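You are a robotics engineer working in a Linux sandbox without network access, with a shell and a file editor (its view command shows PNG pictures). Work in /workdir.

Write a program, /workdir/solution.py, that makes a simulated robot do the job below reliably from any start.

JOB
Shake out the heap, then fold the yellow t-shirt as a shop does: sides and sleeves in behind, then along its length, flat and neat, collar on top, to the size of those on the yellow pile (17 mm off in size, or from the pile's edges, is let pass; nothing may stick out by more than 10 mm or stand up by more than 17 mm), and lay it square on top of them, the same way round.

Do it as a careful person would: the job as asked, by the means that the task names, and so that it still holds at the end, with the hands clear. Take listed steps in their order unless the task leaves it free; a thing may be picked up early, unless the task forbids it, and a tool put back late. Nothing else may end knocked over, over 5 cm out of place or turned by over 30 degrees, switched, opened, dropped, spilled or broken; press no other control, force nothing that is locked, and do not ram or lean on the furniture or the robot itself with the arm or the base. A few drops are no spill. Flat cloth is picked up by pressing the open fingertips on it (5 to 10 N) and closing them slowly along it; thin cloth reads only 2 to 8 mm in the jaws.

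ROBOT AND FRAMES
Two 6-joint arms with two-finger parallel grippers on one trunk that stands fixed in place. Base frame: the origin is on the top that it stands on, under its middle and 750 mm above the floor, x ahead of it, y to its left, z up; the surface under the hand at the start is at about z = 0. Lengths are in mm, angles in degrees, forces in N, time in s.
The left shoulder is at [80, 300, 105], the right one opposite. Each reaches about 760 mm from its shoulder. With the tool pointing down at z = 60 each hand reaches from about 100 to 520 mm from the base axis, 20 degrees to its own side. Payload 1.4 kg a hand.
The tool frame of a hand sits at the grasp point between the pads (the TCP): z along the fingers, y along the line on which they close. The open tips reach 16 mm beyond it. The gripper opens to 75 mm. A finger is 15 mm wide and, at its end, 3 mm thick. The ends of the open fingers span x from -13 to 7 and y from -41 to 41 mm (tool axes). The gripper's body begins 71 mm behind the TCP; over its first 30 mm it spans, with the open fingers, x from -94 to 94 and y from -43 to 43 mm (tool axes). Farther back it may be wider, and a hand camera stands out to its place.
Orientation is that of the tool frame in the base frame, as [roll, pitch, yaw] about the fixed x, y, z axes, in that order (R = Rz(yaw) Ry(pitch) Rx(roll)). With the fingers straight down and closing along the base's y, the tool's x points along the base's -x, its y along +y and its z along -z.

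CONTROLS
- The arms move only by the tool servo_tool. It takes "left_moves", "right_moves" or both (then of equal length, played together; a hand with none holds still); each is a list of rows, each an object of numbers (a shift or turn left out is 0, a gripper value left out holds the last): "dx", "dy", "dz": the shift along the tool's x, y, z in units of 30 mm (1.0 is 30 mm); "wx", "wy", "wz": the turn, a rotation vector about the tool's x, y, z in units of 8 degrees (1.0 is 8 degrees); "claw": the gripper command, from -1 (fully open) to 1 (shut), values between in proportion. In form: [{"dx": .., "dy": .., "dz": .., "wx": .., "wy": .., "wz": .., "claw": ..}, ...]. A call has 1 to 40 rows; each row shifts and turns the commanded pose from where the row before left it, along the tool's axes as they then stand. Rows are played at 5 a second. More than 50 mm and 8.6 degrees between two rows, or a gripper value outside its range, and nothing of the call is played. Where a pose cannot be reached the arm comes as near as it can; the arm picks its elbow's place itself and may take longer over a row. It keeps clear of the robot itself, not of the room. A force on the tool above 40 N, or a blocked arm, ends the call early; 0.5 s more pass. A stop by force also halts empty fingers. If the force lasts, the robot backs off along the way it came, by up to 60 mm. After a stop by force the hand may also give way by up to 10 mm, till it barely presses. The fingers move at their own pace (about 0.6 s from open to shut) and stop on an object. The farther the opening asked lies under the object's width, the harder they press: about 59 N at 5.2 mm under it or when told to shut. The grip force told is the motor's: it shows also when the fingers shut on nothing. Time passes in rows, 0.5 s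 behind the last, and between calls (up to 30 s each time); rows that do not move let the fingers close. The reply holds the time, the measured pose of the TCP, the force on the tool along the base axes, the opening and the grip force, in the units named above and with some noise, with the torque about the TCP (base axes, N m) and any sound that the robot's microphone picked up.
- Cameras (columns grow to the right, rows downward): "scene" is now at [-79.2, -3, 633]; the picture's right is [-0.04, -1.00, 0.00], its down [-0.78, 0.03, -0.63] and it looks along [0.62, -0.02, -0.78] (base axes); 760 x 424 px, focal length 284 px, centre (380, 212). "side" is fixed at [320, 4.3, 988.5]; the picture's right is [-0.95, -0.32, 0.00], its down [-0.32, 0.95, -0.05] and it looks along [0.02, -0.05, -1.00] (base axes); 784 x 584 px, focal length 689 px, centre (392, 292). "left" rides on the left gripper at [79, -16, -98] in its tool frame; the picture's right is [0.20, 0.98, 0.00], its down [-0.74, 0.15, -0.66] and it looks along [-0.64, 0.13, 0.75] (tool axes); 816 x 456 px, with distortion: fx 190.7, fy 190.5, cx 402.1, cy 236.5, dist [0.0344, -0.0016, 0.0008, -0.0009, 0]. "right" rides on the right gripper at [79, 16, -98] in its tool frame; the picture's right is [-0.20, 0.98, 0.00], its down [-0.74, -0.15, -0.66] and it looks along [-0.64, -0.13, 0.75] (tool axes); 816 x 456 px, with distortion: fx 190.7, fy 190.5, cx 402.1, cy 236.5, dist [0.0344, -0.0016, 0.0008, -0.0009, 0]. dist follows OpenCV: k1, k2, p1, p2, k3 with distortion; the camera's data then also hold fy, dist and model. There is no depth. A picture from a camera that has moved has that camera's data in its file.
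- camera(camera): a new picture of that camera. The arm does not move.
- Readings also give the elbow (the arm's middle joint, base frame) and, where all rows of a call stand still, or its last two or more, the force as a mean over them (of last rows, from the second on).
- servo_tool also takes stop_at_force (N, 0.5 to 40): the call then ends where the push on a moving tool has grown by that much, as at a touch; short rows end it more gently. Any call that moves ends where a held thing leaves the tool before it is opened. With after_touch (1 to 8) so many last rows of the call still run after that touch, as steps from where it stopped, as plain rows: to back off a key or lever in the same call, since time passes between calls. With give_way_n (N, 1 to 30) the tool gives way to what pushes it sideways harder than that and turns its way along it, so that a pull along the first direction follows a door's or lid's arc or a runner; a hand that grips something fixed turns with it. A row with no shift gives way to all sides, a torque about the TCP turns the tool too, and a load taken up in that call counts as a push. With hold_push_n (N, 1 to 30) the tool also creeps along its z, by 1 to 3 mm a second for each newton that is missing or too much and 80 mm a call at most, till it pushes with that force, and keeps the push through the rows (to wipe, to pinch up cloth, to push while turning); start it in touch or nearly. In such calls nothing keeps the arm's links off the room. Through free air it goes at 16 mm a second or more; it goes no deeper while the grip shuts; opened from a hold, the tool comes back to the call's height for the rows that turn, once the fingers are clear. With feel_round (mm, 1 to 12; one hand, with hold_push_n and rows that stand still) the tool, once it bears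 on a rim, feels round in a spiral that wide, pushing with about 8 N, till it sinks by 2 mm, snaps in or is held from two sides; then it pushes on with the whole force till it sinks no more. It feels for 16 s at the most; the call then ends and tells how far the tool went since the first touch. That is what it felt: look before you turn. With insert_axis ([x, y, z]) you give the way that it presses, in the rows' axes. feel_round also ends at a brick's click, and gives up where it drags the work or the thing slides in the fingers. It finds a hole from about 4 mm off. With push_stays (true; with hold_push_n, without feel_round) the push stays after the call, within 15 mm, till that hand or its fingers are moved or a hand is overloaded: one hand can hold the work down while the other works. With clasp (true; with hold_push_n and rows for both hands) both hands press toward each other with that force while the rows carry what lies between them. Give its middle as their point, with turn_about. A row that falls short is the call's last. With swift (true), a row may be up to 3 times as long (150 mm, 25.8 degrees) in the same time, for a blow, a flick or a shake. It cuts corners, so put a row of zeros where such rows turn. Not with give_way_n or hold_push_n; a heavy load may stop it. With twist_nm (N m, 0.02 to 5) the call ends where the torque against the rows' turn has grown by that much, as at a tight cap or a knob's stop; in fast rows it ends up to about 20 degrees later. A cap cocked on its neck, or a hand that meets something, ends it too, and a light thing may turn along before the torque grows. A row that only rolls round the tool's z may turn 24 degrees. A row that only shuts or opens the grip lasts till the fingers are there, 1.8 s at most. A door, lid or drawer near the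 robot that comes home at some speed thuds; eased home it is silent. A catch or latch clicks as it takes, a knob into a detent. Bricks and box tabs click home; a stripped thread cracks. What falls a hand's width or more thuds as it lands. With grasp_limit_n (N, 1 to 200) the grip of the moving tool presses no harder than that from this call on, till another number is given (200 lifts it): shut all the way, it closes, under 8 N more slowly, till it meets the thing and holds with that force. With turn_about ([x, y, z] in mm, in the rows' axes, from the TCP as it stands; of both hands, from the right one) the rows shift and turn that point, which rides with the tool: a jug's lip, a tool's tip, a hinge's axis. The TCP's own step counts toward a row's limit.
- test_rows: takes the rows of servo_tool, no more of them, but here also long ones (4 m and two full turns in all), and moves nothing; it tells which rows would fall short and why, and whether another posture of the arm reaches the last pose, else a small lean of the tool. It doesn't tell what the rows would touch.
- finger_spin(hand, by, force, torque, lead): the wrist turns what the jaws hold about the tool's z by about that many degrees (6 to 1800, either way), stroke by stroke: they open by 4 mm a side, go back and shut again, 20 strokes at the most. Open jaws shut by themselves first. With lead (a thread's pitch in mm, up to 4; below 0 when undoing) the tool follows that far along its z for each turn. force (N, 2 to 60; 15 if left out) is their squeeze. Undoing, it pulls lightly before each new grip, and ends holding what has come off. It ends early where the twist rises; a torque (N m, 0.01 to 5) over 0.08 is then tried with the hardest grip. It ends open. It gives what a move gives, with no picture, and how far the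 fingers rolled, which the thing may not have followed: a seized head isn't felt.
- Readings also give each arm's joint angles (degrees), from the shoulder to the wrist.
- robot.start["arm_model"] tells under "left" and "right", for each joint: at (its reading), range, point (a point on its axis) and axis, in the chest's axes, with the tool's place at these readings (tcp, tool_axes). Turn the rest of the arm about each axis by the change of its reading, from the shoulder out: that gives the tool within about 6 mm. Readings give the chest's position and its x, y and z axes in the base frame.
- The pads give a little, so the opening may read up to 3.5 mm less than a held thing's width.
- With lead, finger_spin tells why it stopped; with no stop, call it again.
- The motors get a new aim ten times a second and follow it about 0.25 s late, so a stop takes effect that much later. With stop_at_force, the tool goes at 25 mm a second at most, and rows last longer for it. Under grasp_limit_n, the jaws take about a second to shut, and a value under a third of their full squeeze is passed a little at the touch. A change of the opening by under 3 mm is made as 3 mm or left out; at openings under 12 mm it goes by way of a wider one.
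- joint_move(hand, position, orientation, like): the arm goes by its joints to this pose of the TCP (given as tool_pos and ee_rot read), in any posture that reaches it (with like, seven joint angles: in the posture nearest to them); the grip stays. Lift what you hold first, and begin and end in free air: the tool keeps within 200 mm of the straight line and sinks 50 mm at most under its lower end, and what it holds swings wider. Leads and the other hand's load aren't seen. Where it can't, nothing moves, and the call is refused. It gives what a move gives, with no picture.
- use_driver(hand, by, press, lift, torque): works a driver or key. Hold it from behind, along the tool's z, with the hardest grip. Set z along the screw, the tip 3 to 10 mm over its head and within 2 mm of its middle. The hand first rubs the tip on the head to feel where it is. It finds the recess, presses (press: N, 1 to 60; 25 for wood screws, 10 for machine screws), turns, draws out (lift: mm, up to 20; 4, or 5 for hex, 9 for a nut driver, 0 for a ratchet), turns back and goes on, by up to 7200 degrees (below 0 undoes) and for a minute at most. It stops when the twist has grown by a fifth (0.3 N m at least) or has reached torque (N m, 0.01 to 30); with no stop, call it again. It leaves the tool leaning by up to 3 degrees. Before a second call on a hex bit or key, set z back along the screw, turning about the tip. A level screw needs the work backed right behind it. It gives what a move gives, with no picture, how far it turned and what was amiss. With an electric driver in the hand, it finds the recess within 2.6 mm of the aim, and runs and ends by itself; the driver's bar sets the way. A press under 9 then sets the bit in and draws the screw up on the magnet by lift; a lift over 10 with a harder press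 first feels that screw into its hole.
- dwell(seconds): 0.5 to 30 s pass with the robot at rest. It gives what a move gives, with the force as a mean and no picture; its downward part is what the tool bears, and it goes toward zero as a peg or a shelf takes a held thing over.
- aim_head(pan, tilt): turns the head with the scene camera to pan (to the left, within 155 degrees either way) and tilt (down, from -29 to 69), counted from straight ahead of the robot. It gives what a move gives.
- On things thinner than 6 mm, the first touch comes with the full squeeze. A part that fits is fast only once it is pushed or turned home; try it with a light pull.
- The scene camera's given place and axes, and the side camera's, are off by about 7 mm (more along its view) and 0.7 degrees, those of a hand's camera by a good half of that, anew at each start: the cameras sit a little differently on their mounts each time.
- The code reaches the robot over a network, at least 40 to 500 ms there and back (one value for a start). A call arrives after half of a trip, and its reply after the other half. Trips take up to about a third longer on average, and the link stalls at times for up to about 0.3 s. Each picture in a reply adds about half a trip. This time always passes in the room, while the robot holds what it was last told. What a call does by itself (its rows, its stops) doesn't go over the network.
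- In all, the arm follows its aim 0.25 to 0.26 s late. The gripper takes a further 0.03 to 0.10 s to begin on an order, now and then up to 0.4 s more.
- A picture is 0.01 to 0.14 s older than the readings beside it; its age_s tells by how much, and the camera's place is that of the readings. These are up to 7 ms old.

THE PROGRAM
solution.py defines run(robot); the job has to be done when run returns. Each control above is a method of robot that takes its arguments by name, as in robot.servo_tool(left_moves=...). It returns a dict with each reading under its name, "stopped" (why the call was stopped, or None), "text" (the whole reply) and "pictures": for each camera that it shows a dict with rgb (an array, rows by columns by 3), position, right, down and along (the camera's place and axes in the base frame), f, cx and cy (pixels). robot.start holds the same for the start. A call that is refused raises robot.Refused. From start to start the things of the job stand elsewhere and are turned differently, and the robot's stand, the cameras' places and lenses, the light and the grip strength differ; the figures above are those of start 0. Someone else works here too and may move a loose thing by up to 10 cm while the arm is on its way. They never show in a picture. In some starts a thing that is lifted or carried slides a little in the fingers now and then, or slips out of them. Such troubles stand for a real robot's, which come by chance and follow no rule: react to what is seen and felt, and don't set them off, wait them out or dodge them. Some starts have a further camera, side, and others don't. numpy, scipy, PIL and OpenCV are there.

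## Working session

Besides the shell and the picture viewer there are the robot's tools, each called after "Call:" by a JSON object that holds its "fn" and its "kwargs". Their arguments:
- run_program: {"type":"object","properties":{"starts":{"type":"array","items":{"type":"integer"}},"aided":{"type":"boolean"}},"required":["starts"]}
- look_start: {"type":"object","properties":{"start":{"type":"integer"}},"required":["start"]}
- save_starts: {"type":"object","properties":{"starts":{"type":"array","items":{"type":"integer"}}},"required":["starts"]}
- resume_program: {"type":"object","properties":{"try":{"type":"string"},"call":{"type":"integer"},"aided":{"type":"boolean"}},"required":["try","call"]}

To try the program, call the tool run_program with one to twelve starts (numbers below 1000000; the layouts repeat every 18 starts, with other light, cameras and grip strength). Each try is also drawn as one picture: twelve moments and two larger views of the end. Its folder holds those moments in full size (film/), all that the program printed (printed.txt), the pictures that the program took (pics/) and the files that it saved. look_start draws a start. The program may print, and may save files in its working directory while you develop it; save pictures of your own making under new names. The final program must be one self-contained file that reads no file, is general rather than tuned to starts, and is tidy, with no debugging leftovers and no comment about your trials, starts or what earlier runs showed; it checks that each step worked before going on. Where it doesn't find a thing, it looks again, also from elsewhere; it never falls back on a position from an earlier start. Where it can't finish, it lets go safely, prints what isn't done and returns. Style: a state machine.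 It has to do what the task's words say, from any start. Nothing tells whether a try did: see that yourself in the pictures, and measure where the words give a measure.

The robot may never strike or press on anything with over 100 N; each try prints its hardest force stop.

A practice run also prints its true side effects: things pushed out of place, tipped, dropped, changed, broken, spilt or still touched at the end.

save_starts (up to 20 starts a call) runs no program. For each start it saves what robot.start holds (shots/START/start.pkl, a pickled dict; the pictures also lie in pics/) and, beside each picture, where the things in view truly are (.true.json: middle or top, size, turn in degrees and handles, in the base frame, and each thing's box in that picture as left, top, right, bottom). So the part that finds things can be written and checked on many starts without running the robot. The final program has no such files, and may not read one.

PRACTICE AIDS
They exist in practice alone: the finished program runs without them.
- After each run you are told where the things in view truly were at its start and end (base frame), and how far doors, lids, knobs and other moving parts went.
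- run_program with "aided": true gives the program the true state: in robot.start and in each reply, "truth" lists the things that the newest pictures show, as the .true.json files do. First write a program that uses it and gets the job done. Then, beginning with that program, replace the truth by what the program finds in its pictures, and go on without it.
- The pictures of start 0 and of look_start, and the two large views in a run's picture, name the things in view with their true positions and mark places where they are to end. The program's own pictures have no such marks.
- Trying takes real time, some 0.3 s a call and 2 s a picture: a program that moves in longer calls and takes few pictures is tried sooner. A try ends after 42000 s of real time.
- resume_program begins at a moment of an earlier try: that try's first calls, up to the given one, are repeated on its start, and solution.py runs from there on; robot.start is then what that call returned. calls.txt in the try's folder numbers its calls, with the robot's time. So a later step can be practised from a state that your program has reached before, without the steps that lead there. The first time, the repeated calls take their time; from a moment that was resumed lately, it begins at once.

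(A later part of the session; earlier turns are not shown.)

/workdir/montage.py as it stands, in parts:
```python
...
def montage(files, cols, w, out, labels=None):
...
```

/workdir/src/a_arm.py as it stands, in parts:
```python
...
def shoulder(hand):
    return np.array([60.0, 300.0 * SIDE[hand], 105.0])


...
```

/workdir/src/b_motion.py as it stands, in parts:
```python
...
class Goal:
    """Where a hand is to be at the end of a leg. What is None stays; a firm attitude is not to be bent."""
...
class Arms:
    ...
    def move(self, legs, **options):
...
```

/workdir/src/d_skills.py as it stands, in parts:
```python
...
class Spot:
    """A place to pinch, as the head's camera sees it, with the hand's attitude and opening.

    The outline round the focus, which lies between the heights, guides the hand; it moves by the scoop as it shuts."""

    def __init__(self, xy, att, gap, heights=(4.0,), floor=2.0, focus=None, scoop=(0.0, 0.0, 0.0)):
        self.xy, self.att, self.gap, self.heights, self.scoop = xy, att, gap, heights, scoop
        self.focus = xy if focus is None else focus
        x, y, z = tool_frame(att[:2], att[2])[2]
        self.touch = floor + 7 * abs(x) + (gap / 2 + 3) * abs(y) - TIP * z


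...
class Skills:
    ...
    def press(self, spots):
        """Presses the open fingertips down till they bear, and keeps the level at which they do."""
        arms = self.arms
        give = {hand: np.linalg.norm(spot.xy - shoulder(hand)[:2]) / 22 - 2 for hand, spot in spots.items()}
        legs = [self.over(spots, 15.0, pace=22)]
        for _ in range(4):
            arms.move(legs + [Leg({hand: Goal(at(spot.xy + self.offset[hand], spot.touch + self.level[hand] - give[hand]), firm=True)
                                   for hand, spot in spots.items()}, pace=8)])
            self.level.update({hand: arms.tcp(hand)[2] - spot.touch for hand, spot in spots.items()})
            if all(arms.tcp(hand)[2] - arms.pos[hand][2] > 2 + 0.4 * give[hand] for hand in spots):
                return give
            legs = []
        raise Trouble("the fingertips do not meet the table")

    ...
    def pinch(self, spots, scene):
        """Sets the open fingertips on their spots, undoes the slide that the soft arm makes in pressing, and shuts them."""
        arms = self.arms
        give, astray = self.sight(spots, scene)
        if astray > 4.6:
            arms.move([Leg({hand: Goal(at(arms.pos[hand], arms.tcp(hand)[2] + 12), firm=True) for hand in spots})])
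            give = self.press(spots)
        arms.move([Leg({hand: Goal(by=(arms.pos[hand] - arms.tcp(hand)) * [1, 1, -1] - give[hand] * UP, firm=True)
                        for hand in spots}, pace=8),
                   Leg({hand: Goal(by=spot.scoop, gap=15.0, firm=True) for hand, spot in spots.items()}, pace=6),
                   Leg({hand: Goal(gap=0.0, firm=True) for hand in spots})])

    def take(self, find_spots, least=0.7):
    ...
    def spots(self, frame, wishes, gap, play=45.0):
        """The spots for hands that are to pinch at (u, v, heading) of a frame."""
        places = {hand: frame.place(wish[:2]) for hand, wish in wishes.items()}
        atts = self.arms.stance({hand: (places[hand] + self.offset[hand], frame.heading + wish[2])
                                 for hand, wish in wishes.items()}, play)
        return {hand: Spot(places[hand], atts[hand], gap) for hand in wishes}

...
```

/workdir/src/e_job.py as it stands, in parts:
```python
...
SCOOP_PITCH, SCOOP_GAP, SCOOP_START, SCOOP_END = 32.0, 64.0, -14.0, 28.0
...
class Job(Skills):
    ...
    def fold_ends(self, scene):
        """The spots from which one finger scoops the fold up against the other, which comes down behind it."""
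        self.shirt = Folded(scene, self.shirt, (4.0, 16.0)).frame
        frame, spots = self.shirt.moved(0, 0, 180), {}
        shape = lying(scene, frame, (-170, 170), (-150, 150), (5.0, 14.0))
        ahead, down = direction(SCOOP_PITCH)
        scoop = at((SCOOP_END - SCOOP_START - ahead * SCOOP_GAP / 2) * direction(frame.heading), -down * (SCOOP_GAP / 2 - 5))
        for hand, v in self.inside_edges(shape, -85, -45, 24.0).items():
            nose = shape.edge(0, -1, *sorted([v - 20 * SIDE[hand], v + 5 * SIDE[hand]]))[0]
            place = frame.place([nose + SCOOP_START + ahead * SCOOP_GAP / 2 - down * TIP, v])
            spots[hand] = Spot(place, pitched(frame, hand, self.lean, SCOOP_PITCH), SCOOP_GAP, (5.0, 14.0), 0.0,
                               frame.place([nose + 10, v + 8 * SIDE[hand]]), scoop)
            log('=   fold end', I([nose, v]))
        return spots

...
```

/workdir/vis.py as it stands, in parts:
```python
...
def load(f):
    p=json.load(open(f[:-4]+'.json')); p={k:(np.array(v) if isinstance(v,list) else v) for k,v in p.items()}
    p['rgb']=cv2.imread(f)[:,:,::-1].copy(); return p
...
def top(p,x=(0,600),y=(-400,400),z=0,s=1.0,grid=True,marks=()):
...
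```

```bash
cd /workdir && cat runs/057_start153/log.txt | cut -c1-240
```

```text
edges [(1, 505.804729599143), (91, 429.30711816622227), (-179, 263.98490232222986), (-89, 895.6439849264167)] pile [292, -414] -11 [227.5 185.6]
= check_folded t=0 #0
 #1 [2s t=] camera side  [[484,-33,18],[449,29,4],[379,-59,14],[405,-50,21]] n[463,12,2] open 0.25 top 44.0
 #2 [3s t=256.9] aim_head  
 #3 [4s t=] camera scene  [[484,-33,18],[449,29,4],[379,-59,14],[405,-50,21]] n[463,12,2] open 0.25 top 44.0
=   bundle [217, 179, 188] [372, 1] pile [228, 186]
= fetch_tray t=256.9 #3
 #4 [5s t=259.3]    | l5 [271,322,399] e[1,2,-1] a[62,6,5] F[1,0,-1] g75.0/0 | r5 [268,-321,400] e[-2,-1,0] a[62,-6,-5] F[0,2,4] g75.0/0
 #5 [7s t=261.2] aim_head  
 #6 [7s t=] camera scene  [[484,-33,18],[449,29,4],[379,-59,14],[405,-50,21]] n[463,12,2] open 0.25 top 44.0
 #7 [10s t=264.8]    | r11 [266,-533,73] e[-5,0,3] a[3,16,-11] F[0,0,2] g22.4/0
 #8 [11s t=] camera right 
 #9 [12s t=266.3]    | r1 [271,-509,70] e[-4,-1,0] a[3,16,-11] F[3,-4,0] g22.4/0
 #10 [13s t=] camera right 
 #11 [14s t=268.6]    | r4 [271,-509,27] e[-4,-1,2] a[3,16,-11] F[0,-1,0] g22.4/0
 #12 [16s t=270.1]    | r2 [273,-508,25] e[-3,-6,0] a[3,16,-11] F[-1,1,0] g4.5/37
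 #13 [23s t=273.3]    | r12 [377,-342,23] e[-8,-12,-3] a[0,16,0] F[-5,0,-1] g3.5/28
 #14 [25s t=274.5]    | r2 [385,-330,23] e[-8,-12,-3] a[0,16,0] F[-4,-1,0] g3.6/28
 #15 [30s t=276.4]    | r5 [381,-349,149] e[-4,0,-1] a[8,16,0] F[-4,2,-2] g15.5/0
= fetch_tray t=276.4 #15
 #16 [32s t=278.6]    | l7 [271,322,399] e[1,2,-1] a[62,6,5] F[1,-1,0] g75.0/0 | r7 [270,-320,402] e[0,0,2] a[62,-6,-5] F[0,-2,-3] g15.5/0
 #17 [33s t=280.2] aim_head  
 #18 [34s t=] camera scene  [[484,-33,18],[449,29,4],[379,-59,14],[405,-50,21]] n[463,12,2] open 0.25 top 44.0
= sight_pile t=280.2 #18
 #19 [34s t=281.8]    | l1 [271,322,399] e[1,2,-1] a[62,6,5] F[1,0,-1] g75.0/0 | r1 [270,-320,402] e[0,0,2] a[62,-6,-5] F[1,-1,-2] g15.5/0
 #20 [35s t=283.2] aim_head  
 #21 [36s t=] camera scene  [[484,-33,18],[449,29,4],[379,-59,14],[405,-50,21]] n[463,12,2] open 0.25 top 44.0
 #22 [39s t=287.6]    | l14 [438,-132,93] e[-1,3,2] a[11,-38,-89] F[5,-4,2] g58.9/0 | r14 [445,-309,88] e[-3,-2,2] a[8,22,96] F[1,0,1] g59.6/0
 #23 [40s t=] camera left 
 #24 [41s t=] camera right 
    match left [423, -146] offset [1, 26] level -5 moved 20
    match right [433, -282] offset [0, -12] level -11 moved 20
 #25 [45s t=290.9]    | l7 [424,-121,51] e[1,-1,14] a[11,-38,-89] F[-1,2,6] g58.9/0 | r7 [432,-296,55] e[-1,-2,14] a[8,22,96] F[2,-2,6] g59.6/1
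    match left [423, -146] offset [10, 6] level -16 moved 21
    match right [433, -282] offset [4, -5] level -12 moved 9
 #26 [51s t=294.7]    | l15 [329,321,228] e[-1,1,-2] a[26,2,4] F[3,-1,3] g58.9/0 | r15 [329,-320,231] e[-1,0,1] a[26,-2,-4] F[-2,0,0] g59.6/0
= stack t=294.7 #26
 #27 [52s t=296.4] aim_head  
 #28 [53s t=] camera scene  [[484,-33,18],[449,29,4],[379,-59,14],[405,-50,21]] n[463,12,2] open 0.25 top 44.0
=   fold end [-109, 67]
=   fold end [-111, -67]
 #29 [56s t=300.7]    | l15 [275,64,60] e[-3,0,2] a[33,-28,-92] F[0,0,1] g65.0/0 | r15 [290,-100,55] e[-1,0,1] a[24,36,106] F[1,0,2] g62.6/0
 #30 [57s t=] camera left 
 #31 [58s t=] camera right 
    match left [262, 52] offset [10, 12] level -5 moved 6
    match right [277, -81] offset [4, -14] level -10 moved 11
 #32 [60s t=303.6]    | l5 [270,65,23] e[-2,1,7] a[33,-28,-92] F[-6,4,11] g65.0/0 | r5 [280,-94,15] e[-1,1,4] a[24,36,106] F[-3,-3,7] g62.4/0
 #33 [61s t=304.7]    | l1 [270,65,23] e[-2,1,12] a[33,-28,-92] F[-9,8,17] g64.8/0 | r1 [280,-94,15] e[-2,1,12] a[24,36,106] F[-9,-9,17] g62.4/0
    match left [262, 52] offset [12, 8] level -10 moved 5
    match right [277, -81] offset [4, -3] level -18 moved 10
 #34 [62s t=305.7]    | l1 [268,66,32] e[-4,3,-3] a[33,-28,-92] F[-1,0,-3] g65.0/0 | r1 [278,-96,25] e[-4,-1,-2] a[24,36,106] F[-1,0,-2] g62.6/0
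 #35 [64s t=307.6]    | l5 [271,59,23] e[-2,0,13] a[33,-28,-92] F[-7,5,14] g64.8/0 | r5 [280,-84,15] e[-1,1,12] a[24,36,106] F[-10,-10,18] g62.4/0
 #36 [70s t=308.9]   stopped in row 3 (left hand): the force on the tool passed its limit at 44 N (the readings are from after the stop); the commanded pose is now the measured one | l6 [273,59,20] e[-17,-2,24] a[33,-28,-92] F[0,1,0] g51.2/
   >> stopped in row 3 (left hand): the force on the tool passed its limit at 44 N (the readings are from after the stop); the commanded pose is now the measured one
=   retry a move ended short of its goal
 #37 [89s t=313.3]    | l17 [331,321,225] e[1,1,-5] a[21,2,4] F[-3,0,-4] g30.2/0 | r17 [330,-319,231] e[0,1,1] a[26,-2,-4] F[1,-1,1] g29.7/0
 #38 [90s t=] camera scene  [[484,-33,18],[449,29,4],[379,-59,14],[405,-50,21]] n[463,12,2] open 0.25 top 44.0
=   fold end [-109, 67]
=   fold end [-111, -67]
 #39 [93s t=317.7]    | l15 [261,51,52] e[0,-1,-1] a[33,-28,-92] F[0,-1,2] g64.3/0 | r15 [276,-82,48] e[0,0,2] a[24,36,106] F[0,-1,2] g63.7/0
 #40 [94s t=] camera left 
 #41 [95s t=] camera right 
    match left [261, 52] offset [12, 6] level -10 moved 13
    match right [276, -81] offset [4, -4] level -18 moved 6
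 #42 [96s t=320.6]    | l5 [273,56,22] e[0,-1,12] a[33,-28,-92] F[-8,8,16] g63.8/0 | r5 [282,-86,16] e[1,0,12] a[24,36,106] F[-10,-10,19] g63.6/0
    match left [261, 52] offset [14, 6] level -11 moved 2
    match right [276, -81] offset [4, -6] level -18 moved 2
 #43 [104s t=322.1]   stopped in row 4 (left hand): the force on the tool passed its limit at 47 N (the readings are from after the stop); the commanded pose is now the measured one | l6 [275,54,16] e[-12,-7,20] a[33,-28,-92] F[0,1,1] g39.3
   >> stopped in row 4 (left hand): the force on the tool passed its limit at 47 N (the readings are from after the stop); the commanded pose is now the measured one
=   retry a move ended short of its goal
 #44 [123s t=326.5]    | l17 [330,321,230] e[0,1,0] a[26,2,4] F[-2,0,-4] g30.2/0 | r17 [330,-319,230] e[0,1,0] a[26,-2,-4] F[-2,2,-4] g30.0/0
 #45 [124s t=] camera scene  [[484,-33,18],[449,29,4],[379,-59,14],[404,-50,21]] n[463,12,2] open 0.25 top 45.0
=   fold end [-107, 67]
=   fold end [-110, -67]
 #46 [128s t=331.5]    | l15 [262,52,53] e[1,0,0] a[33,-28,-92] F[-1,1,0] g64.3/0 | r15 [276,-82,47] e[1,-1,1] a[24,36,106] F[1,0,-1] g65.0/0
 #47 [128s t=] camera left 
 #48 [129s t=] camera right 
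    match left [261, 52] offset [12, 4] level -11 moved 13
    match right [275, -81] offset [6, -6] level -18 moved 8
 #49 [131s t=334.4]   stopped in row 5 (right hand): the force on the tool passed its limit at 40 N (the readings are from after the stop); the commanded pose is now the measured one | l5 [274,58,24] e[0,1,14] a[33,-28,-92] F[-1,0,1] g64.3/
   >> stopped in row 5 (right hand): the force on the tool passed its limit at 40 N (the readings are from after the stop); the commanded pose is now the measured one
=   retry a move ended short of its goal
 #50 [142s t=338.9]    | l17 [331,321,227] e[1,1,-3] a[26,2,4] F[-2,0,-2] g30.2/0 | r17 [329,-321,228] e[-1,-1,-2] a[26,-2,-4] F[-2,0,-2] g30.0/0
= TROUBLE Trouble a move ended short of its goal | line ['take', 'pinch', 'sight', 'press', 'move', 'play']
 #51 [143s t=340.4]    | l3 [331,321,292] e[1,1,-2] a[34,2,4] F[0,0,-1] g30.2/0 | r3 [330,-321,294] e[0,-1,-1] a[34,-2,-4] F[2,-1,3] g30.0/0
 #52 [143s t=341.6]    | l2 [332,322,228] e[2,2,-2] a[26,2,4] F[0,0,2] g30.2/0
 #53 [144s t=342.8]    | r2 [330,-321,230] e[0,-1,0] a[26,-2,-4] F[-1,1,0] g30.0/0
= stack t=342.8 #53
 #54 [145s t=] camera scene  [[484,-33,18],[449,29,4],[379,-59,14],[404,-50,21]] n[463,12,2] open 0.25 top 45.0
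=   fold end [-108, 67]
=   fold end [-109, -67]
 #55 [148s t=347.8]    | l15 [262,51,53] e[1,-1,-1] a[33,-28,-92] F[0,0,0] g64.3/0 | r15 [277,-81,54] e[1,0,1] a[24,36,106] F[0,0,0] g65.0/0
 #56 [149s t=] camera left 
 #57 [150s t=] camera right 
    match left [261, 52] offset [12, 6] level -10 moved 13
    match right [276, -81] offset [3, -15] level -10 moved 15
 #58 [152s t=350.7]    | l5 [273,56,23] e[1,-2,12] a[33,-28,-92] F[-8,7,15] g64.1/0 | r5 [280,-96,16] e[0,0,5] a[24,36,106] F[-6,-5,12] g65.0/0
 #59 [153s t=351.7]    | l1 [273,56,23] e[1,-2,12] a[33,-28,-92] F[-8,7,16] g64.0/0 | r1 [279,-97,14] e[0,0,10] a[24,36,106] F[-12,-10,20] g64.8/0
    match left [261, 52] offset [14, 6] level -10 moved 2
    match right [276, -81] offset [4, -8] level -19 moved 8
 #60 [154s t=352.9]    | l1 [272,59,31] e[-1,1,-4] a[33,-28,-92] F[0,-2,-1] g64.3/0 | r1 [277,-99,20] e[-2,-3,-6] a[24,36,106] F[-1,0,-3] g65.0/0
 #61 [155s t=354.7]    | l5 [276,56,23] e[2,-2,12] a[33,-28,-92] F[-9,7,16] g64.1/0 | r5 [282,-90,13] e[1,-1,11] a[24,36,106] F[-11,-10,21] g64.8/0
 #62 [161s t=356.2]   stopped in row 4 (left hand): the force on the tool passed its limit at 47 N (the readings are from after the stop); the commanded pose is now the measured one | l6 [277,54,16] e[-10,-7,20] a[33,-28,-92] F[-1,1,1] g39.
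   >> stopped in row 4 (left hand): the force on the tool passed its limit at 47 N (the readings are from after the stop); the commanded pose is now the measured one
=   retry a move ended short of its goal
 #63 [180s t=360.8]    | l17 [330,320,229] e[0,0,-1] a[26,2,4] F[-1,1,-3] g30.4/0 | r17 [331,-318,230] e[1,2,0] a[26,-2,-4] F[-2,1,-2] g30.4/0
 #64 [180s t=] camera scene  [[484,-33,18],[449,29,4],[379,-59,14],[404,-50,21]] n[463,12,2] open 0.25 top 45.0
=   fold end [-107, 67]
=   fold end [-109, -67]
 #65 [183s t=365.8]    | l15 [261,52,53] e[0,0,0] a[33,-28,-92] F[0,0,0] g64.4/0 | r15 [276,-81,44] e[0,0,0] a[24,36,106] F[0,0,0] g64.8/0
 #66 [184s t=] camera left 
 #67 [185s t=] camera right 
    match left [261, 52] offset [12, 4] level -11 moved 13
    match right [276, -81] offset [6, -3] level -20 moved 7
 #68 [186s t=368.7]    | l5 [272,56,23] e[-1,0,13] a[33,-28,-92] F[-8,8,17] g64.3/0 | r5 [282,-84,13] e[0,0,12] a[24,36,106] F[-12,-11,22] g64.7/0
    match left [261, 52] offset [12, 6] level -10 moved 2
    match right [276, -81] offset [6, -3] level -20 moved 0
 #69 [189s t=370.0]   stopped in row 3 (left hand): the force on the tool passed its limit at 55 N (the readings are from after the stop); the commanded pose is now the measured one | l6 [274,56,21] e[-14,-2,25] a[33,-28,-92] F[0,0,0] g52.6
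   >> stopped in row 3 (left hand): the force on the tool passed its limit at 55 N (the readings are from after the stop); the commanded pose is now the measured one
=   retry a move ended short of its goal
 #70 [205s t=374.5]    | l17 [332,321,225] e[2,1,-5] a[26,2,4] F[-2,-1,-3] g29.7/0 | r17 [330,-320,230] e[0,0,0] a[26,-2,-4] F[-2,1,-2] g30.2/0
 #71 [206s t=] camera scene  [[484,-33,18],[449,29,4],[379,-59,14],[404,-50,21]] n[463,12,2] open 0.25 top 45.0
=   fold end [-109, 67]
=   fold end [-111, -67]
 #72 [209s t=378.9]    | l15 [261,51,53] e[0,-1,0] a[33,-28,-92] F[0,0,2] g63.7/0 | r15 [276,-80,47] e[1,1,3] a[24,36,106] F[0,0,1] g64.3/0
 #73 [210s t=] camera left 
 #74 [211s t=] camera right 
    match left [261, 52] offset [12, 4] level -10 moved 13
    match right [275, -81] offset [6, -3] level -20 moved 7
 #75 [213s t=381.7]    | l5 [272,55,23] e[-1,-1,12] a[33,-28,-92] F[-8,6,16] g63.6/0 | r5 [283,-83,15] e[1,1,14] a[24,36,106] F[-12,-11,21] g64.1/0
    match left [261, 52] offset [12, 4] level -11 moved 0
    match right [275, -81] offset [6, -6] level -18 moved 3
 #76 [220s t=383.1]   stopped in row 3 (left hand): the force on the tool passed its limit at 46 N (the readings are from after the stop); the commanded pose is now the measured one | l6 [274,55,20] e[-14,-5,24] a[33,-28,-92] F[1,-2,-1] g51
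   >> stopped in row 3 (left hand): the force on the tool passed its limit at 46 N (the readings are from after the stop); the commanded pose is now the measured one
=   retry a move ended short of its goal
 #77 [237s t=387.5]    | l17 [330,320,226] e[0,0,-4] a[26,2,4] F[-3,-1,-4] g29.5/0 | r17 [328,-321,229] e[-2,-1,-1] a[26,-2,-4] F[-2,2,-4] g30.1/0
= TROUBLE Trouble a move ended short of its goal | line ['take', 'pinch', 'move', 'play']
= STOP
= END t=387.5 real 237
```

View /workdir/runs/057_start153/film.png

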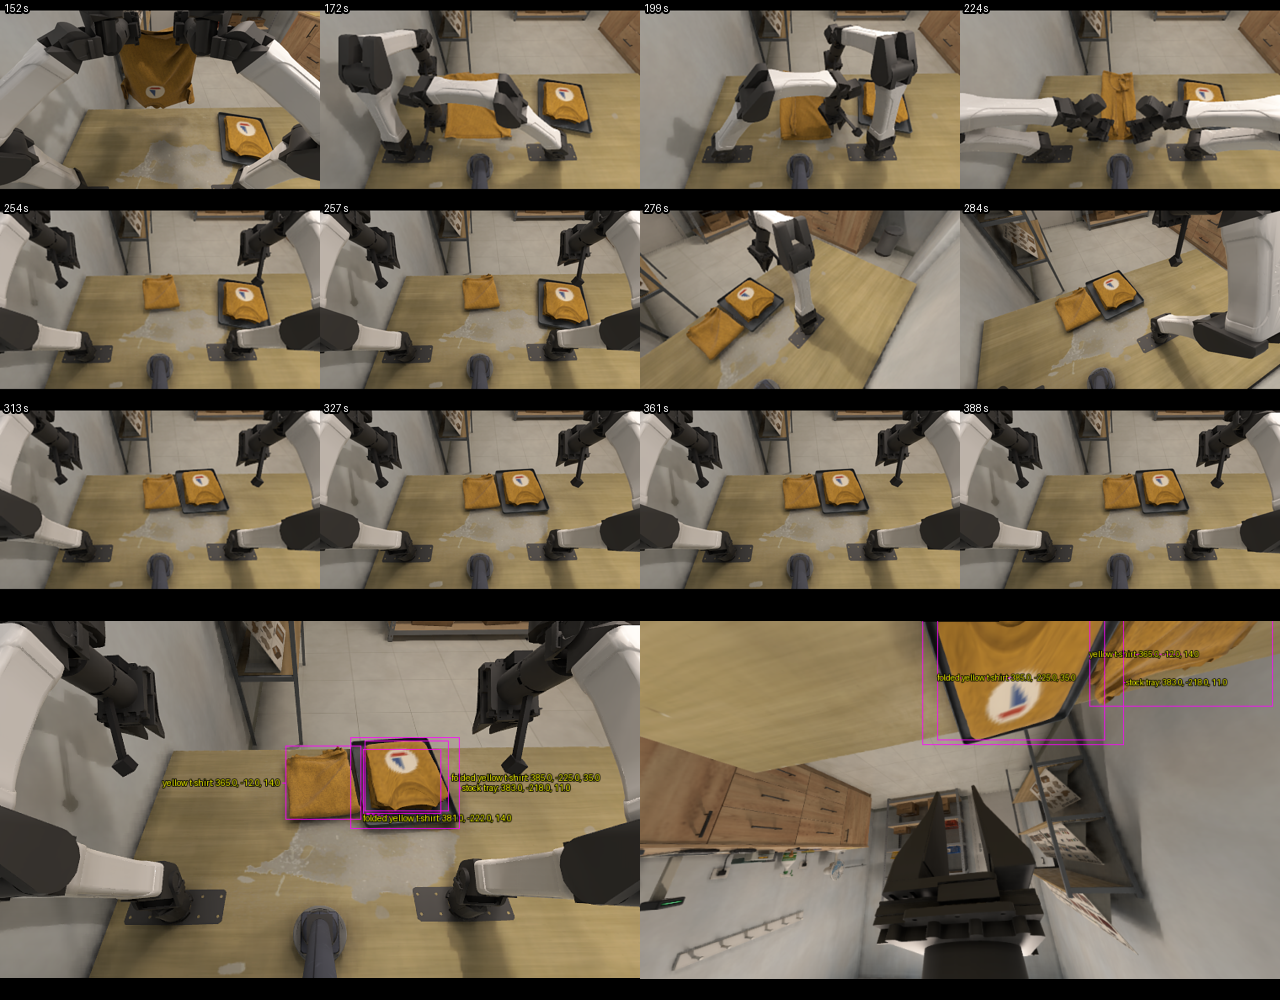

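```bash
cd /workdir && ls runs/057_start153/pics | grep png | tail -32 | tr '\n' ' '; cat montage.py | head -20; cat pics.py | head -20
```

```text
153_scene.png 154_side.png 156_scene.png 159_scene.png 161_right.png 163_right.png 172_scene.png 175_scene.png 177_left.png 178_right.png 182_scene.png 184_left.png 185_right.png 193_scene.png 195_left.png 196_right.png 200_scene.png 202_left.png 203_right.png 209_scene.png 211_left.png 212_right.png 219_scene.png 221_left.png 222_right.png 226_scene.png 228_left.png 229_right.png import sys, cv2, numpy as np
def montage(files, cols, w, out, labels=None):
    ims=[]
    for i,f in enumerate(files):
        im=cv2.imread(f) if isinstance(f,str) else f
        h=int(im.shape[0]*w/im.shape[1]); im=cv2.resize(im,(w,h),interpolation=cv2.INTER_AREA if w<im.shape[1] else cv2.INTER_CUBIC)
        lab=labels[i] if labels else (f[-30:] if isinstance(f,str) else str(i))
        cv2.putText(im,str(lab),(4,14),0,0.45,(0,0,0),3);cv2.putText(im,str(lab),(4,14),0,0.45,(255,255,255),1)
        ims.append(im)
    H=max(i.shape[0] for i in ims)
    ims=[np.pad(i,((0,H-i.shape[0]),(0,0),(0,0))) for i in ims]
    while len(ims)%cols: ims.append(np.zeros_like(ims[0]))
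    cv2.imwrite(out,np.vstack([np.hstack(ims[i:i+cols]) for i in range(0,len(ims),cols)]))
if __name__=='__main__':
    montage(sys.argv[4:],int(sys.argv[2]),int(sys.argv[3]),sys.argv[1])
"""pictures of a run by state: usage pics.py RUN STATE CAMERA which(last/first/all) [starts] [max]"""
import sys,glob,re,cv2,numpy as np
from montage import montage
from vis import load,top
def listing(d):
    """(state, visit, camera, file, log line) for every picture"""
    txt=open(d+'/log.txt').read()
    files={c:sorted(glob.glob(d+f'/pics/*_{c}.png')) for c in ('scene','side','left','right')}
    files={c:f[max(len(f)-txt.count('] camera '+c),0):] for c,f in files.items()}
    out=[]; state=None; visit=0
    for l in open(d+'/log.txt'):
        m=re.match(r'= (\w+) t=',l)
        if m: state=m[1]; visit+=1
        m=re.search(r'\] camera (\w+)',l)
        if m and files[m[1]]: out.append((state,visit,m[1],files[m[1]].pop(0),l))
    return out
def dirs(run): return sorted(glob.glob(f'runs/{run}_*'),key=lambda s:int(s.split('start')[-1].split('_')[0]))
```

```bash
cd /workdir && P=runs/057_start153/pics; python montage.py v/a.png 2 700 $P/177_left.png $P/178_right.png $P/228_left.png $P/229_right.png
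```

```text
(no output)
```

View /workdir/v/a.png

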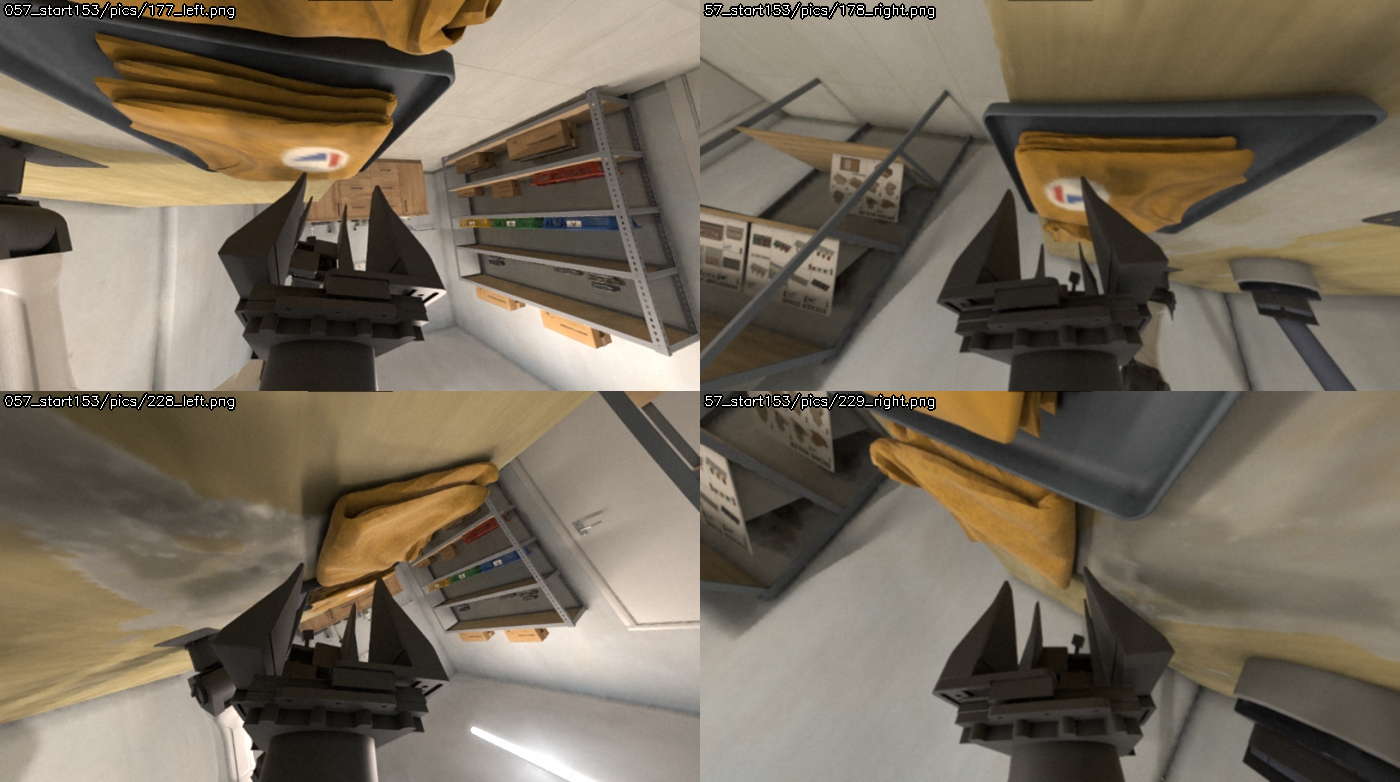

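```bash
cd /workdir && python - <<'E'
s=open('src/d_skills.py').read()
s=s.replace('''    The outline round the focus, which lies between the heights, guides the hand; it moves by the scoop as it shuts."""

    def __init__(self, xy, att, gap, heights=(4.0,), floor=2.0, focus=None, scoop=(0.0, 0.0, 0.0)):
''','''    The outline round the focus, which lies between the heights, guides the hand. A hand that scoops does not press:
    it skims the table as it shuts, and moves by so much."""

    def __init__(self, xy, att, gap, heights=(4.0,), floor=2.0, focus=None, scoop=None):
''')
s=s.replace('''        give = {hand: np.linalg.norm(spot.xy - shoulder(hand)[:2]) / 22 - 2 for hand, spot in spots.items()}
''','''        give = {hand: np.linalg.norm(spot.xy - shoulder(hand)[:2]) / 22 - 2 if spot.scoop is None else 8.0
                for hand, spot in spots.items()}
''')
s=s.replace('''        arms.move([Leg({hand: Goal(by=(arms.pos[hand] - arms.tcp(hand)) * [1, 1, -1] - give[hand] * UP, firm=True)
                        for hand in spots}, pace=8),
                   Leg({hand: Goal(by=spot.scoop, gap=15.0, firm=True) for hand, spot in spots.items()}, pace=6),
                   Leg({hand: Goal(gap=0.0, firm=True) for hand in spots})])
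''','''        settle, shut = {}, {}
        for hand, spot in spots.items():
            sink, scoop = (give[hand], np.zeros(3)) if spot.scoop is None else (0.0, spot.scoop)
            settle[hand] = Goal(by=(arms.pos[hand] - arms.tcp(hand)) * [1, 1, -1] - sink * UP, firm=True)
            shut[hand] = Goal(by=scoop, gap=15.0, firm=True)
        arms.move([Leg(settle, pace=8), Leg(shut, pace=5), Leg({hand: Goal(gap=0.0, firm=True) for hand in spots})])
''')
open('src/d_skills.py','w').write(s)
s=open('src/e_job.py').read()
s=s.replace("-down * (SCOOP_GAP / 2 - 5))","-down * (SCOOP_GAP / 2 - 10))")
open('src/e_job.py','w').write(s)
E
```

```text
(no output)
```

Call:
{"fn": "resume_program", "kwargs": {"try": "056_start153", "call": 121, "aided": true}}

```text
start 153: the program ran to its end; ended at 351 s after 58 calls; force stops 0; side effects: rs tray was pushed out of place; picture: runs/058_start153/film.png
truly, at the start (base frame, mm): yellow t-shirt middle [366.0, -91.0, 33.0], its own corners (two of the hem, then the upper outer ends) [[386.0, -76.0, 1.0], [365.0, -124.0, 2.0], [380.0, -182.0, 1.0], [329.0, -33.0, 1.0]], the middle of its top edge [362.0, -118.0, 69.0], 18% lying open; folded yellow t-shirt middle [294.0, -420.0, 35.0], turned 78.0 degrees; folded yellow t-shirt middle [295.0, -410.0, 14.0], turned 76.0 degrees; stock tray middle [294.0, -417.0, 11.0], turned 77.0 degrees
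truly, at the end (base frame, mm): yellow t-shirt middle [393.0, -236.0, 63.0], its own corners (two of the hem, then the upper outer ends) [[321.0, -314.0, 49.0], [316.0, -216.0, 51.0], [367.0, -286.0, 77.0], [349.0, -283.0, 61.0]], the middle of its top edge [274.0, -235.0, 46.0], 26% lying open; folded yellow t-shirt middle [389.0, -226.0, 35.0], turned 94.0 degrees; folded yellow t-shirt middle [385.0, -222.0, 14.0], turned 92.0 degrees
```

```bash
cd /workdir && sed -n '/= sight_pile/,$p' runs/058_start153/log.txt | cut -c1-240
```

```text
= sight_pile t=280.0 #18
 #19 [27s t=281.7]    | l1 [270,322,399] e[0,2,-1] a[62,6,5] F[1,-1,-1] g75.0/0 | r1 [269,-320,402] e[-1,0,2] a[62,-6,-5] F[1,-1,-1] g16.2/0
 #20 [28s t=283.0] aim_head  
 #21 [28s t=] camera scene  [[484,-33,18],[449,29,4],[379,-59,14],[405,-50,21]] n[463,12,2] open 0.25 top 44.0
 #22 [31s t=287.4]    | l15 [437,-133,96] e[1,1,4] a[12,-38,-89] F[6,-6,2] g59.5/0 | r15 [444,-308,90] e[-2,-1,4] a[8,22,97] F[1,0,2] g59.6/0
 #23 [32s t=] camera left 
 #24 [33s t=] camera right 
    match left [420, -146] offset [2, 24] level -5 moved 18
    match right [432, -281] offset [2, -12] level -11 moved 19
 #25 [37s t=290.7]    | l7 [424,-122,53] e[2,0,16] a[12,-38,-89] F[3,-2,4] g59.5/0 | r7 [433,-296,56] e[0,-2,15] a[8,22,97] F[1,-1,8] g59.6/0
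    match left [420, -146] offset [12, 9] level -13 moved 17
    match right [432, -281] offset [4, -6] level -11 moved 7
 #26 [41s t=294.6]    | l15 [329,321,228] e[-1,1,-2] a[26,2,4] F[-1,0,0] g59.5/0 | r15 [329,-319,232] e[-1,1,2] a[26,-2,-4] F[0,1,1] g59.6/0
= stack t=294.6 #26
 #27 [42s t=296.2] aim_head  
 #28 [43s t=] camera scene  [[484,-33,18],[449,29,4],[379,-59,14],[405,-50,21]] n[463,12,2] open 0.25 top 44.0
=   fold end [-106, 67]
=   fold end [-110, -67]
 #29 [45s t=300.8]    | l15 [276,63,58] e[-2,0,0] a[33,-28,-91] F[2,-3,1] g62.4/0 | r15 [291,-100,57] e[-1,-1,4] a[24,36,107] F[1,2,2] g62.7/0
 #30 [46s t=] camera left 
 #31 [49s t=] camera right 
    match left [263, 52] offset [10, 14] level -5 moved 6
    match right [277, -82] offset [3, -14] level -10 moved 13
 #32 [50s t=303.4]    | l4 [270,64,23] e[-3,-1,3] a[33,-28,-91] F[2,-2,1] g62.4/0 | r4 [277,-95,19] e[-3,0,3] a[24,36,107] F[-2,-3,0] g62.7/0
 #33 [51s t=304.4]    | l1 [270,65,23] e[-2,0,8] a[33,-28,-91] F[-4,4,12] g62.3/0 | r1 [278,-95,16] e[-2,0,5] a[24,36,107] F[-4,-3,7] g62.7/0
 #34 [52s t=305.5]    | l1 [271,65,23] e[-2,0,8] a[33,-28,-91] F[-4,5,10] g62.4/0 | r1 [278,-95,16] e[-2,0,8] a[24,36,107] F[-6,-7,12] g62.7/0
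    match left [263, 52] offset [13, 8] level -10 moved 7
    match right [277, -82] offset [3, -3] level -18 moved 10
 #35 [53s t=306.5]    | l1 [269,67,33] e[-4,2,-2] a[33,-28,-91] F[0,0,-3] g62.4/0 | r1 [276,-97,26] e[-4,-2,-1] a[24,36,107] F[0,1,-2] g62.7/0
 #36 [54s t=308.2]    | l4 [273,58,23] e[-3,-1,8] a[33,-28,-91] F[-4,5,11] g62.4/0 | r4 [278,-84,15] e[-2,0,8] a[24,36,107] F[-7,-8,12] g62.7/0
 #37 [120s t=315.6]    | l7 [293,58,16] e[0,-4,5] a[33,-28,-91] F[0,-1,1] g6.6/23 | r7 [296,-81,10] e[-1,2,6] a[24,36,107] F[-2,0,2] g6.4/22
 #38 [124s t=] camera side  [[486,-33,9],[451,30,4],[382,-59,14],[406,-49,23]] n[466,13,2] open 0.24 top 41.0
 #39 [129s t=] camera scene  [[486,-33,9],[451,30,4],[382,-59,14],[406,-49,23]] n[466,13,2] open 0.24 top 41.0
 #40 [134s t=] camera left 
 #41 [140s t=] camera right 
=   across [71, -73]
 #42 [189s t=322.5]    | l20 [258,-156,261] e[-3,-7,-1] a[52,-38,-106] F[0,4,-3] g6.4/22 | r20 [262,-297,263] e[-5,10,-1] a[58,27,105] F[-1,4,-3] g6.2/20
 #43 [203s t=324.2] aim_head  
 #44 [207s t=] camera scene  [[293,-316,99],[277,-226,99],[273,-295,173],[285,-291,144]] n[240,-245,79] open 0.1 top 289.0
 #45 [212s t=] camera side  [[293,-316,99],[276,-226,99],[273,-295,173],[285,-291,144]] n[239,-245,79] open 0.1 top 289.0
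 #46 [265s t=329.1]    | l15 [444,-142,75] e[-1,-9,7] a[13,-36,-89] F[0,-2,0] g6.4/22 | r15 [447,-279,76] e[-4,12,5] a[10,20,97] F[1,3,2] g4.8/60
 #47 [273s t=] camera side  [[320,-314,49],[314,-216,51],[364,-285,77],[349,-283,61]] n[270,-236,43] open 0.24 top 95.0
 #48 [290s t=] camera scene  [[320,-314,49],[314,-216,51],[364,-285,77],[349,-283,61]] n[270,-236,43] open 0.24 top 95.0
 #49 [300s t=] camera left 
 #50 [311s t=] camera right 
 #51 [344s t=336.0]    | l19 [271,322,398] e[1,2,-2] a[62,6,5] F[0,-2,-3] g21.6/0 | r19 [270,-320,401] e[0,0,1] a[62,-6,-5] F[-1,-1,0] g21.7/0
= check_stack t=336.0 #51
 #52 [344s t=] camera side  [[321,-314,49],[316,-216,51],[367,-286,77],[349,-283,61]] n[274,-235,46] open 0.26 top 91.0
 #53 [345s t=] camera scene  [[321,-314,49],[316,-216,51],[367,-286,77],[349,-283,61]] n[274,-235,46] open 0.26 top 91.0
 #54 [347s t=340.2]    | r12 [420,-272,284] e[-3,-2,2] a[29,16,-85] F[1,0,1] g21.7/0
 #55 [348s t=] camera right 
 #56 [351s t=346.7]    | l25 [318,-90,127] e[-1,0,0] a[37,-60,-58] F[0,0,2] g21.6/0 | r25 [268,-321,400] e[-2,-1,0] a[62,-6,-5] F[0,1,-1] g21.7/0
 #57 [352s t=] camera left 
 #58 [354s t=350.7]    | l13 [270,321,399] e[0,1,-1] a[57,5,5] F[0,-2,-4] g21.6/0
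= return_tray t=350.7 #58
= STOP
= END t=350.7 real 354
```

```bash
cd /workdir && P=runs/058_start153/pics; ls $P | grep png | tail -14 | tr '\n' ' '; python - <<'E'
import glob,cv2,sys
sys.path.insert(0,'.')
from montage import montage
P='runs/058_start153/pics/'
f=lambda c:sorted(glob.glob(P+'*_%s.png'%c))
sc=f('scene'); sd=f('side'); l=f('left'); r=f('right')
crop=lambda p,x,y,w,h: cv2.imread(p)[y:y+h,x:x+w]
ims=[crop(sc[-3],230,20,320,260),crop(sc[-2],230,80,320,260),crop(sc[-1],260,100,240,195),crop(l[-2],200,0,420,340),crop(r[-2],200,0,420,340),crop(r[-1],250,60,340,276),crop(l[-1],250,100,320,260),crop(l[-3],200,0,420,340),crop(r[-3],200,0,420,340)]
montage(ims,3,480,'v/a.png',['hang','laid held','after','left held','right held','above','level','left scoop','right scoop'])
E
```

```text
194_side.png 195_scene.png 196_left.png 197_right.png 200_scene.png 201_side.png 203_side.png 204_scene.png 205_left.png 206_right.png 208_side.png 209_scene.png 211_right.png 213_left.png 
```

View /workdir/v/a.png

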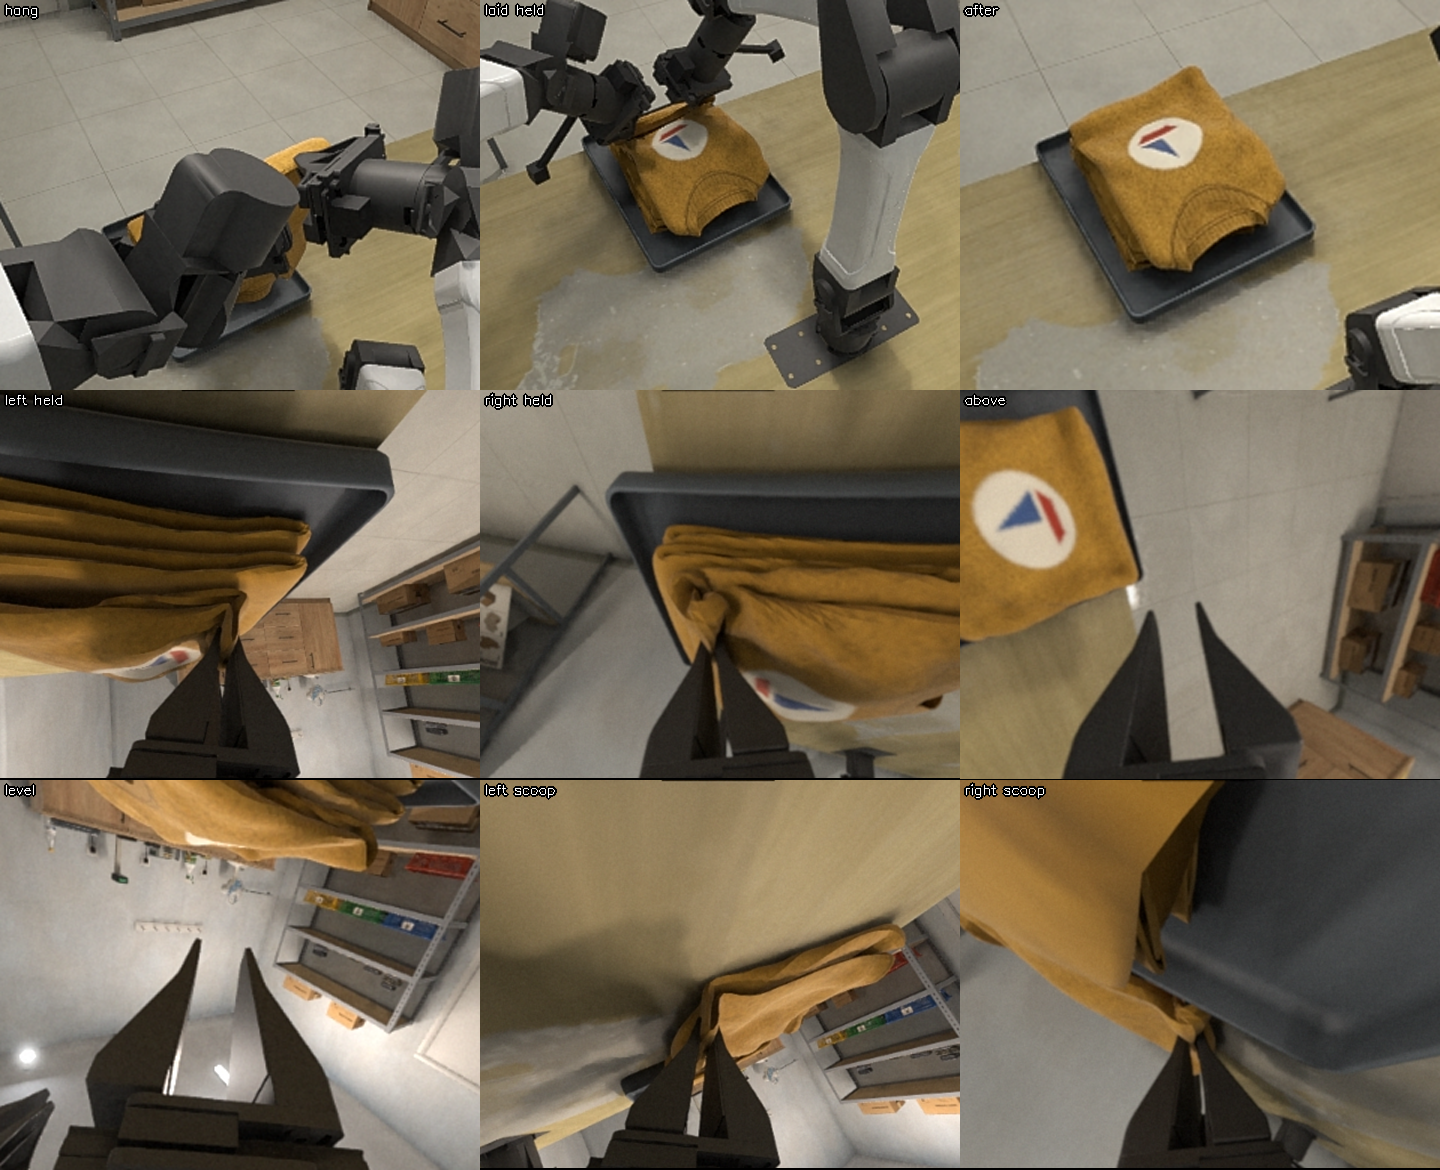

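```bash
cd /workdir && python - <<'E'
import glob,cv2,sys
sys.path.insert(0,'.')
from montage import montage
from vis import *
P='runs/058_start153/pics/'
f=lambda c:sorted(glob.glob(P+'*_%s.png'%c))
sc=f('scene'); sd=f('side'); l=f('left'); r=f('right')
ims=[top(load(sd[-5]),(220,560),(-390,-50),46,0.7),top(load(sd[-1]),(220,560),(-390,-50),60,0.7),top(load(r[-1]),(220,560),(-390,-50),60,0.7),top(load(sc[-1]),(220,560),(-390,-50),60,0.7),top(load(sd[-3]),(120,560),(-440,0),160,0.7),top(load(sd[-5]),(220,560),(-170,170),15,0.7)]
montage(ims,3,480,'v/a.png',['bare','laid','above','scene','hang','packet'])
E
```

```text
(no output)
```

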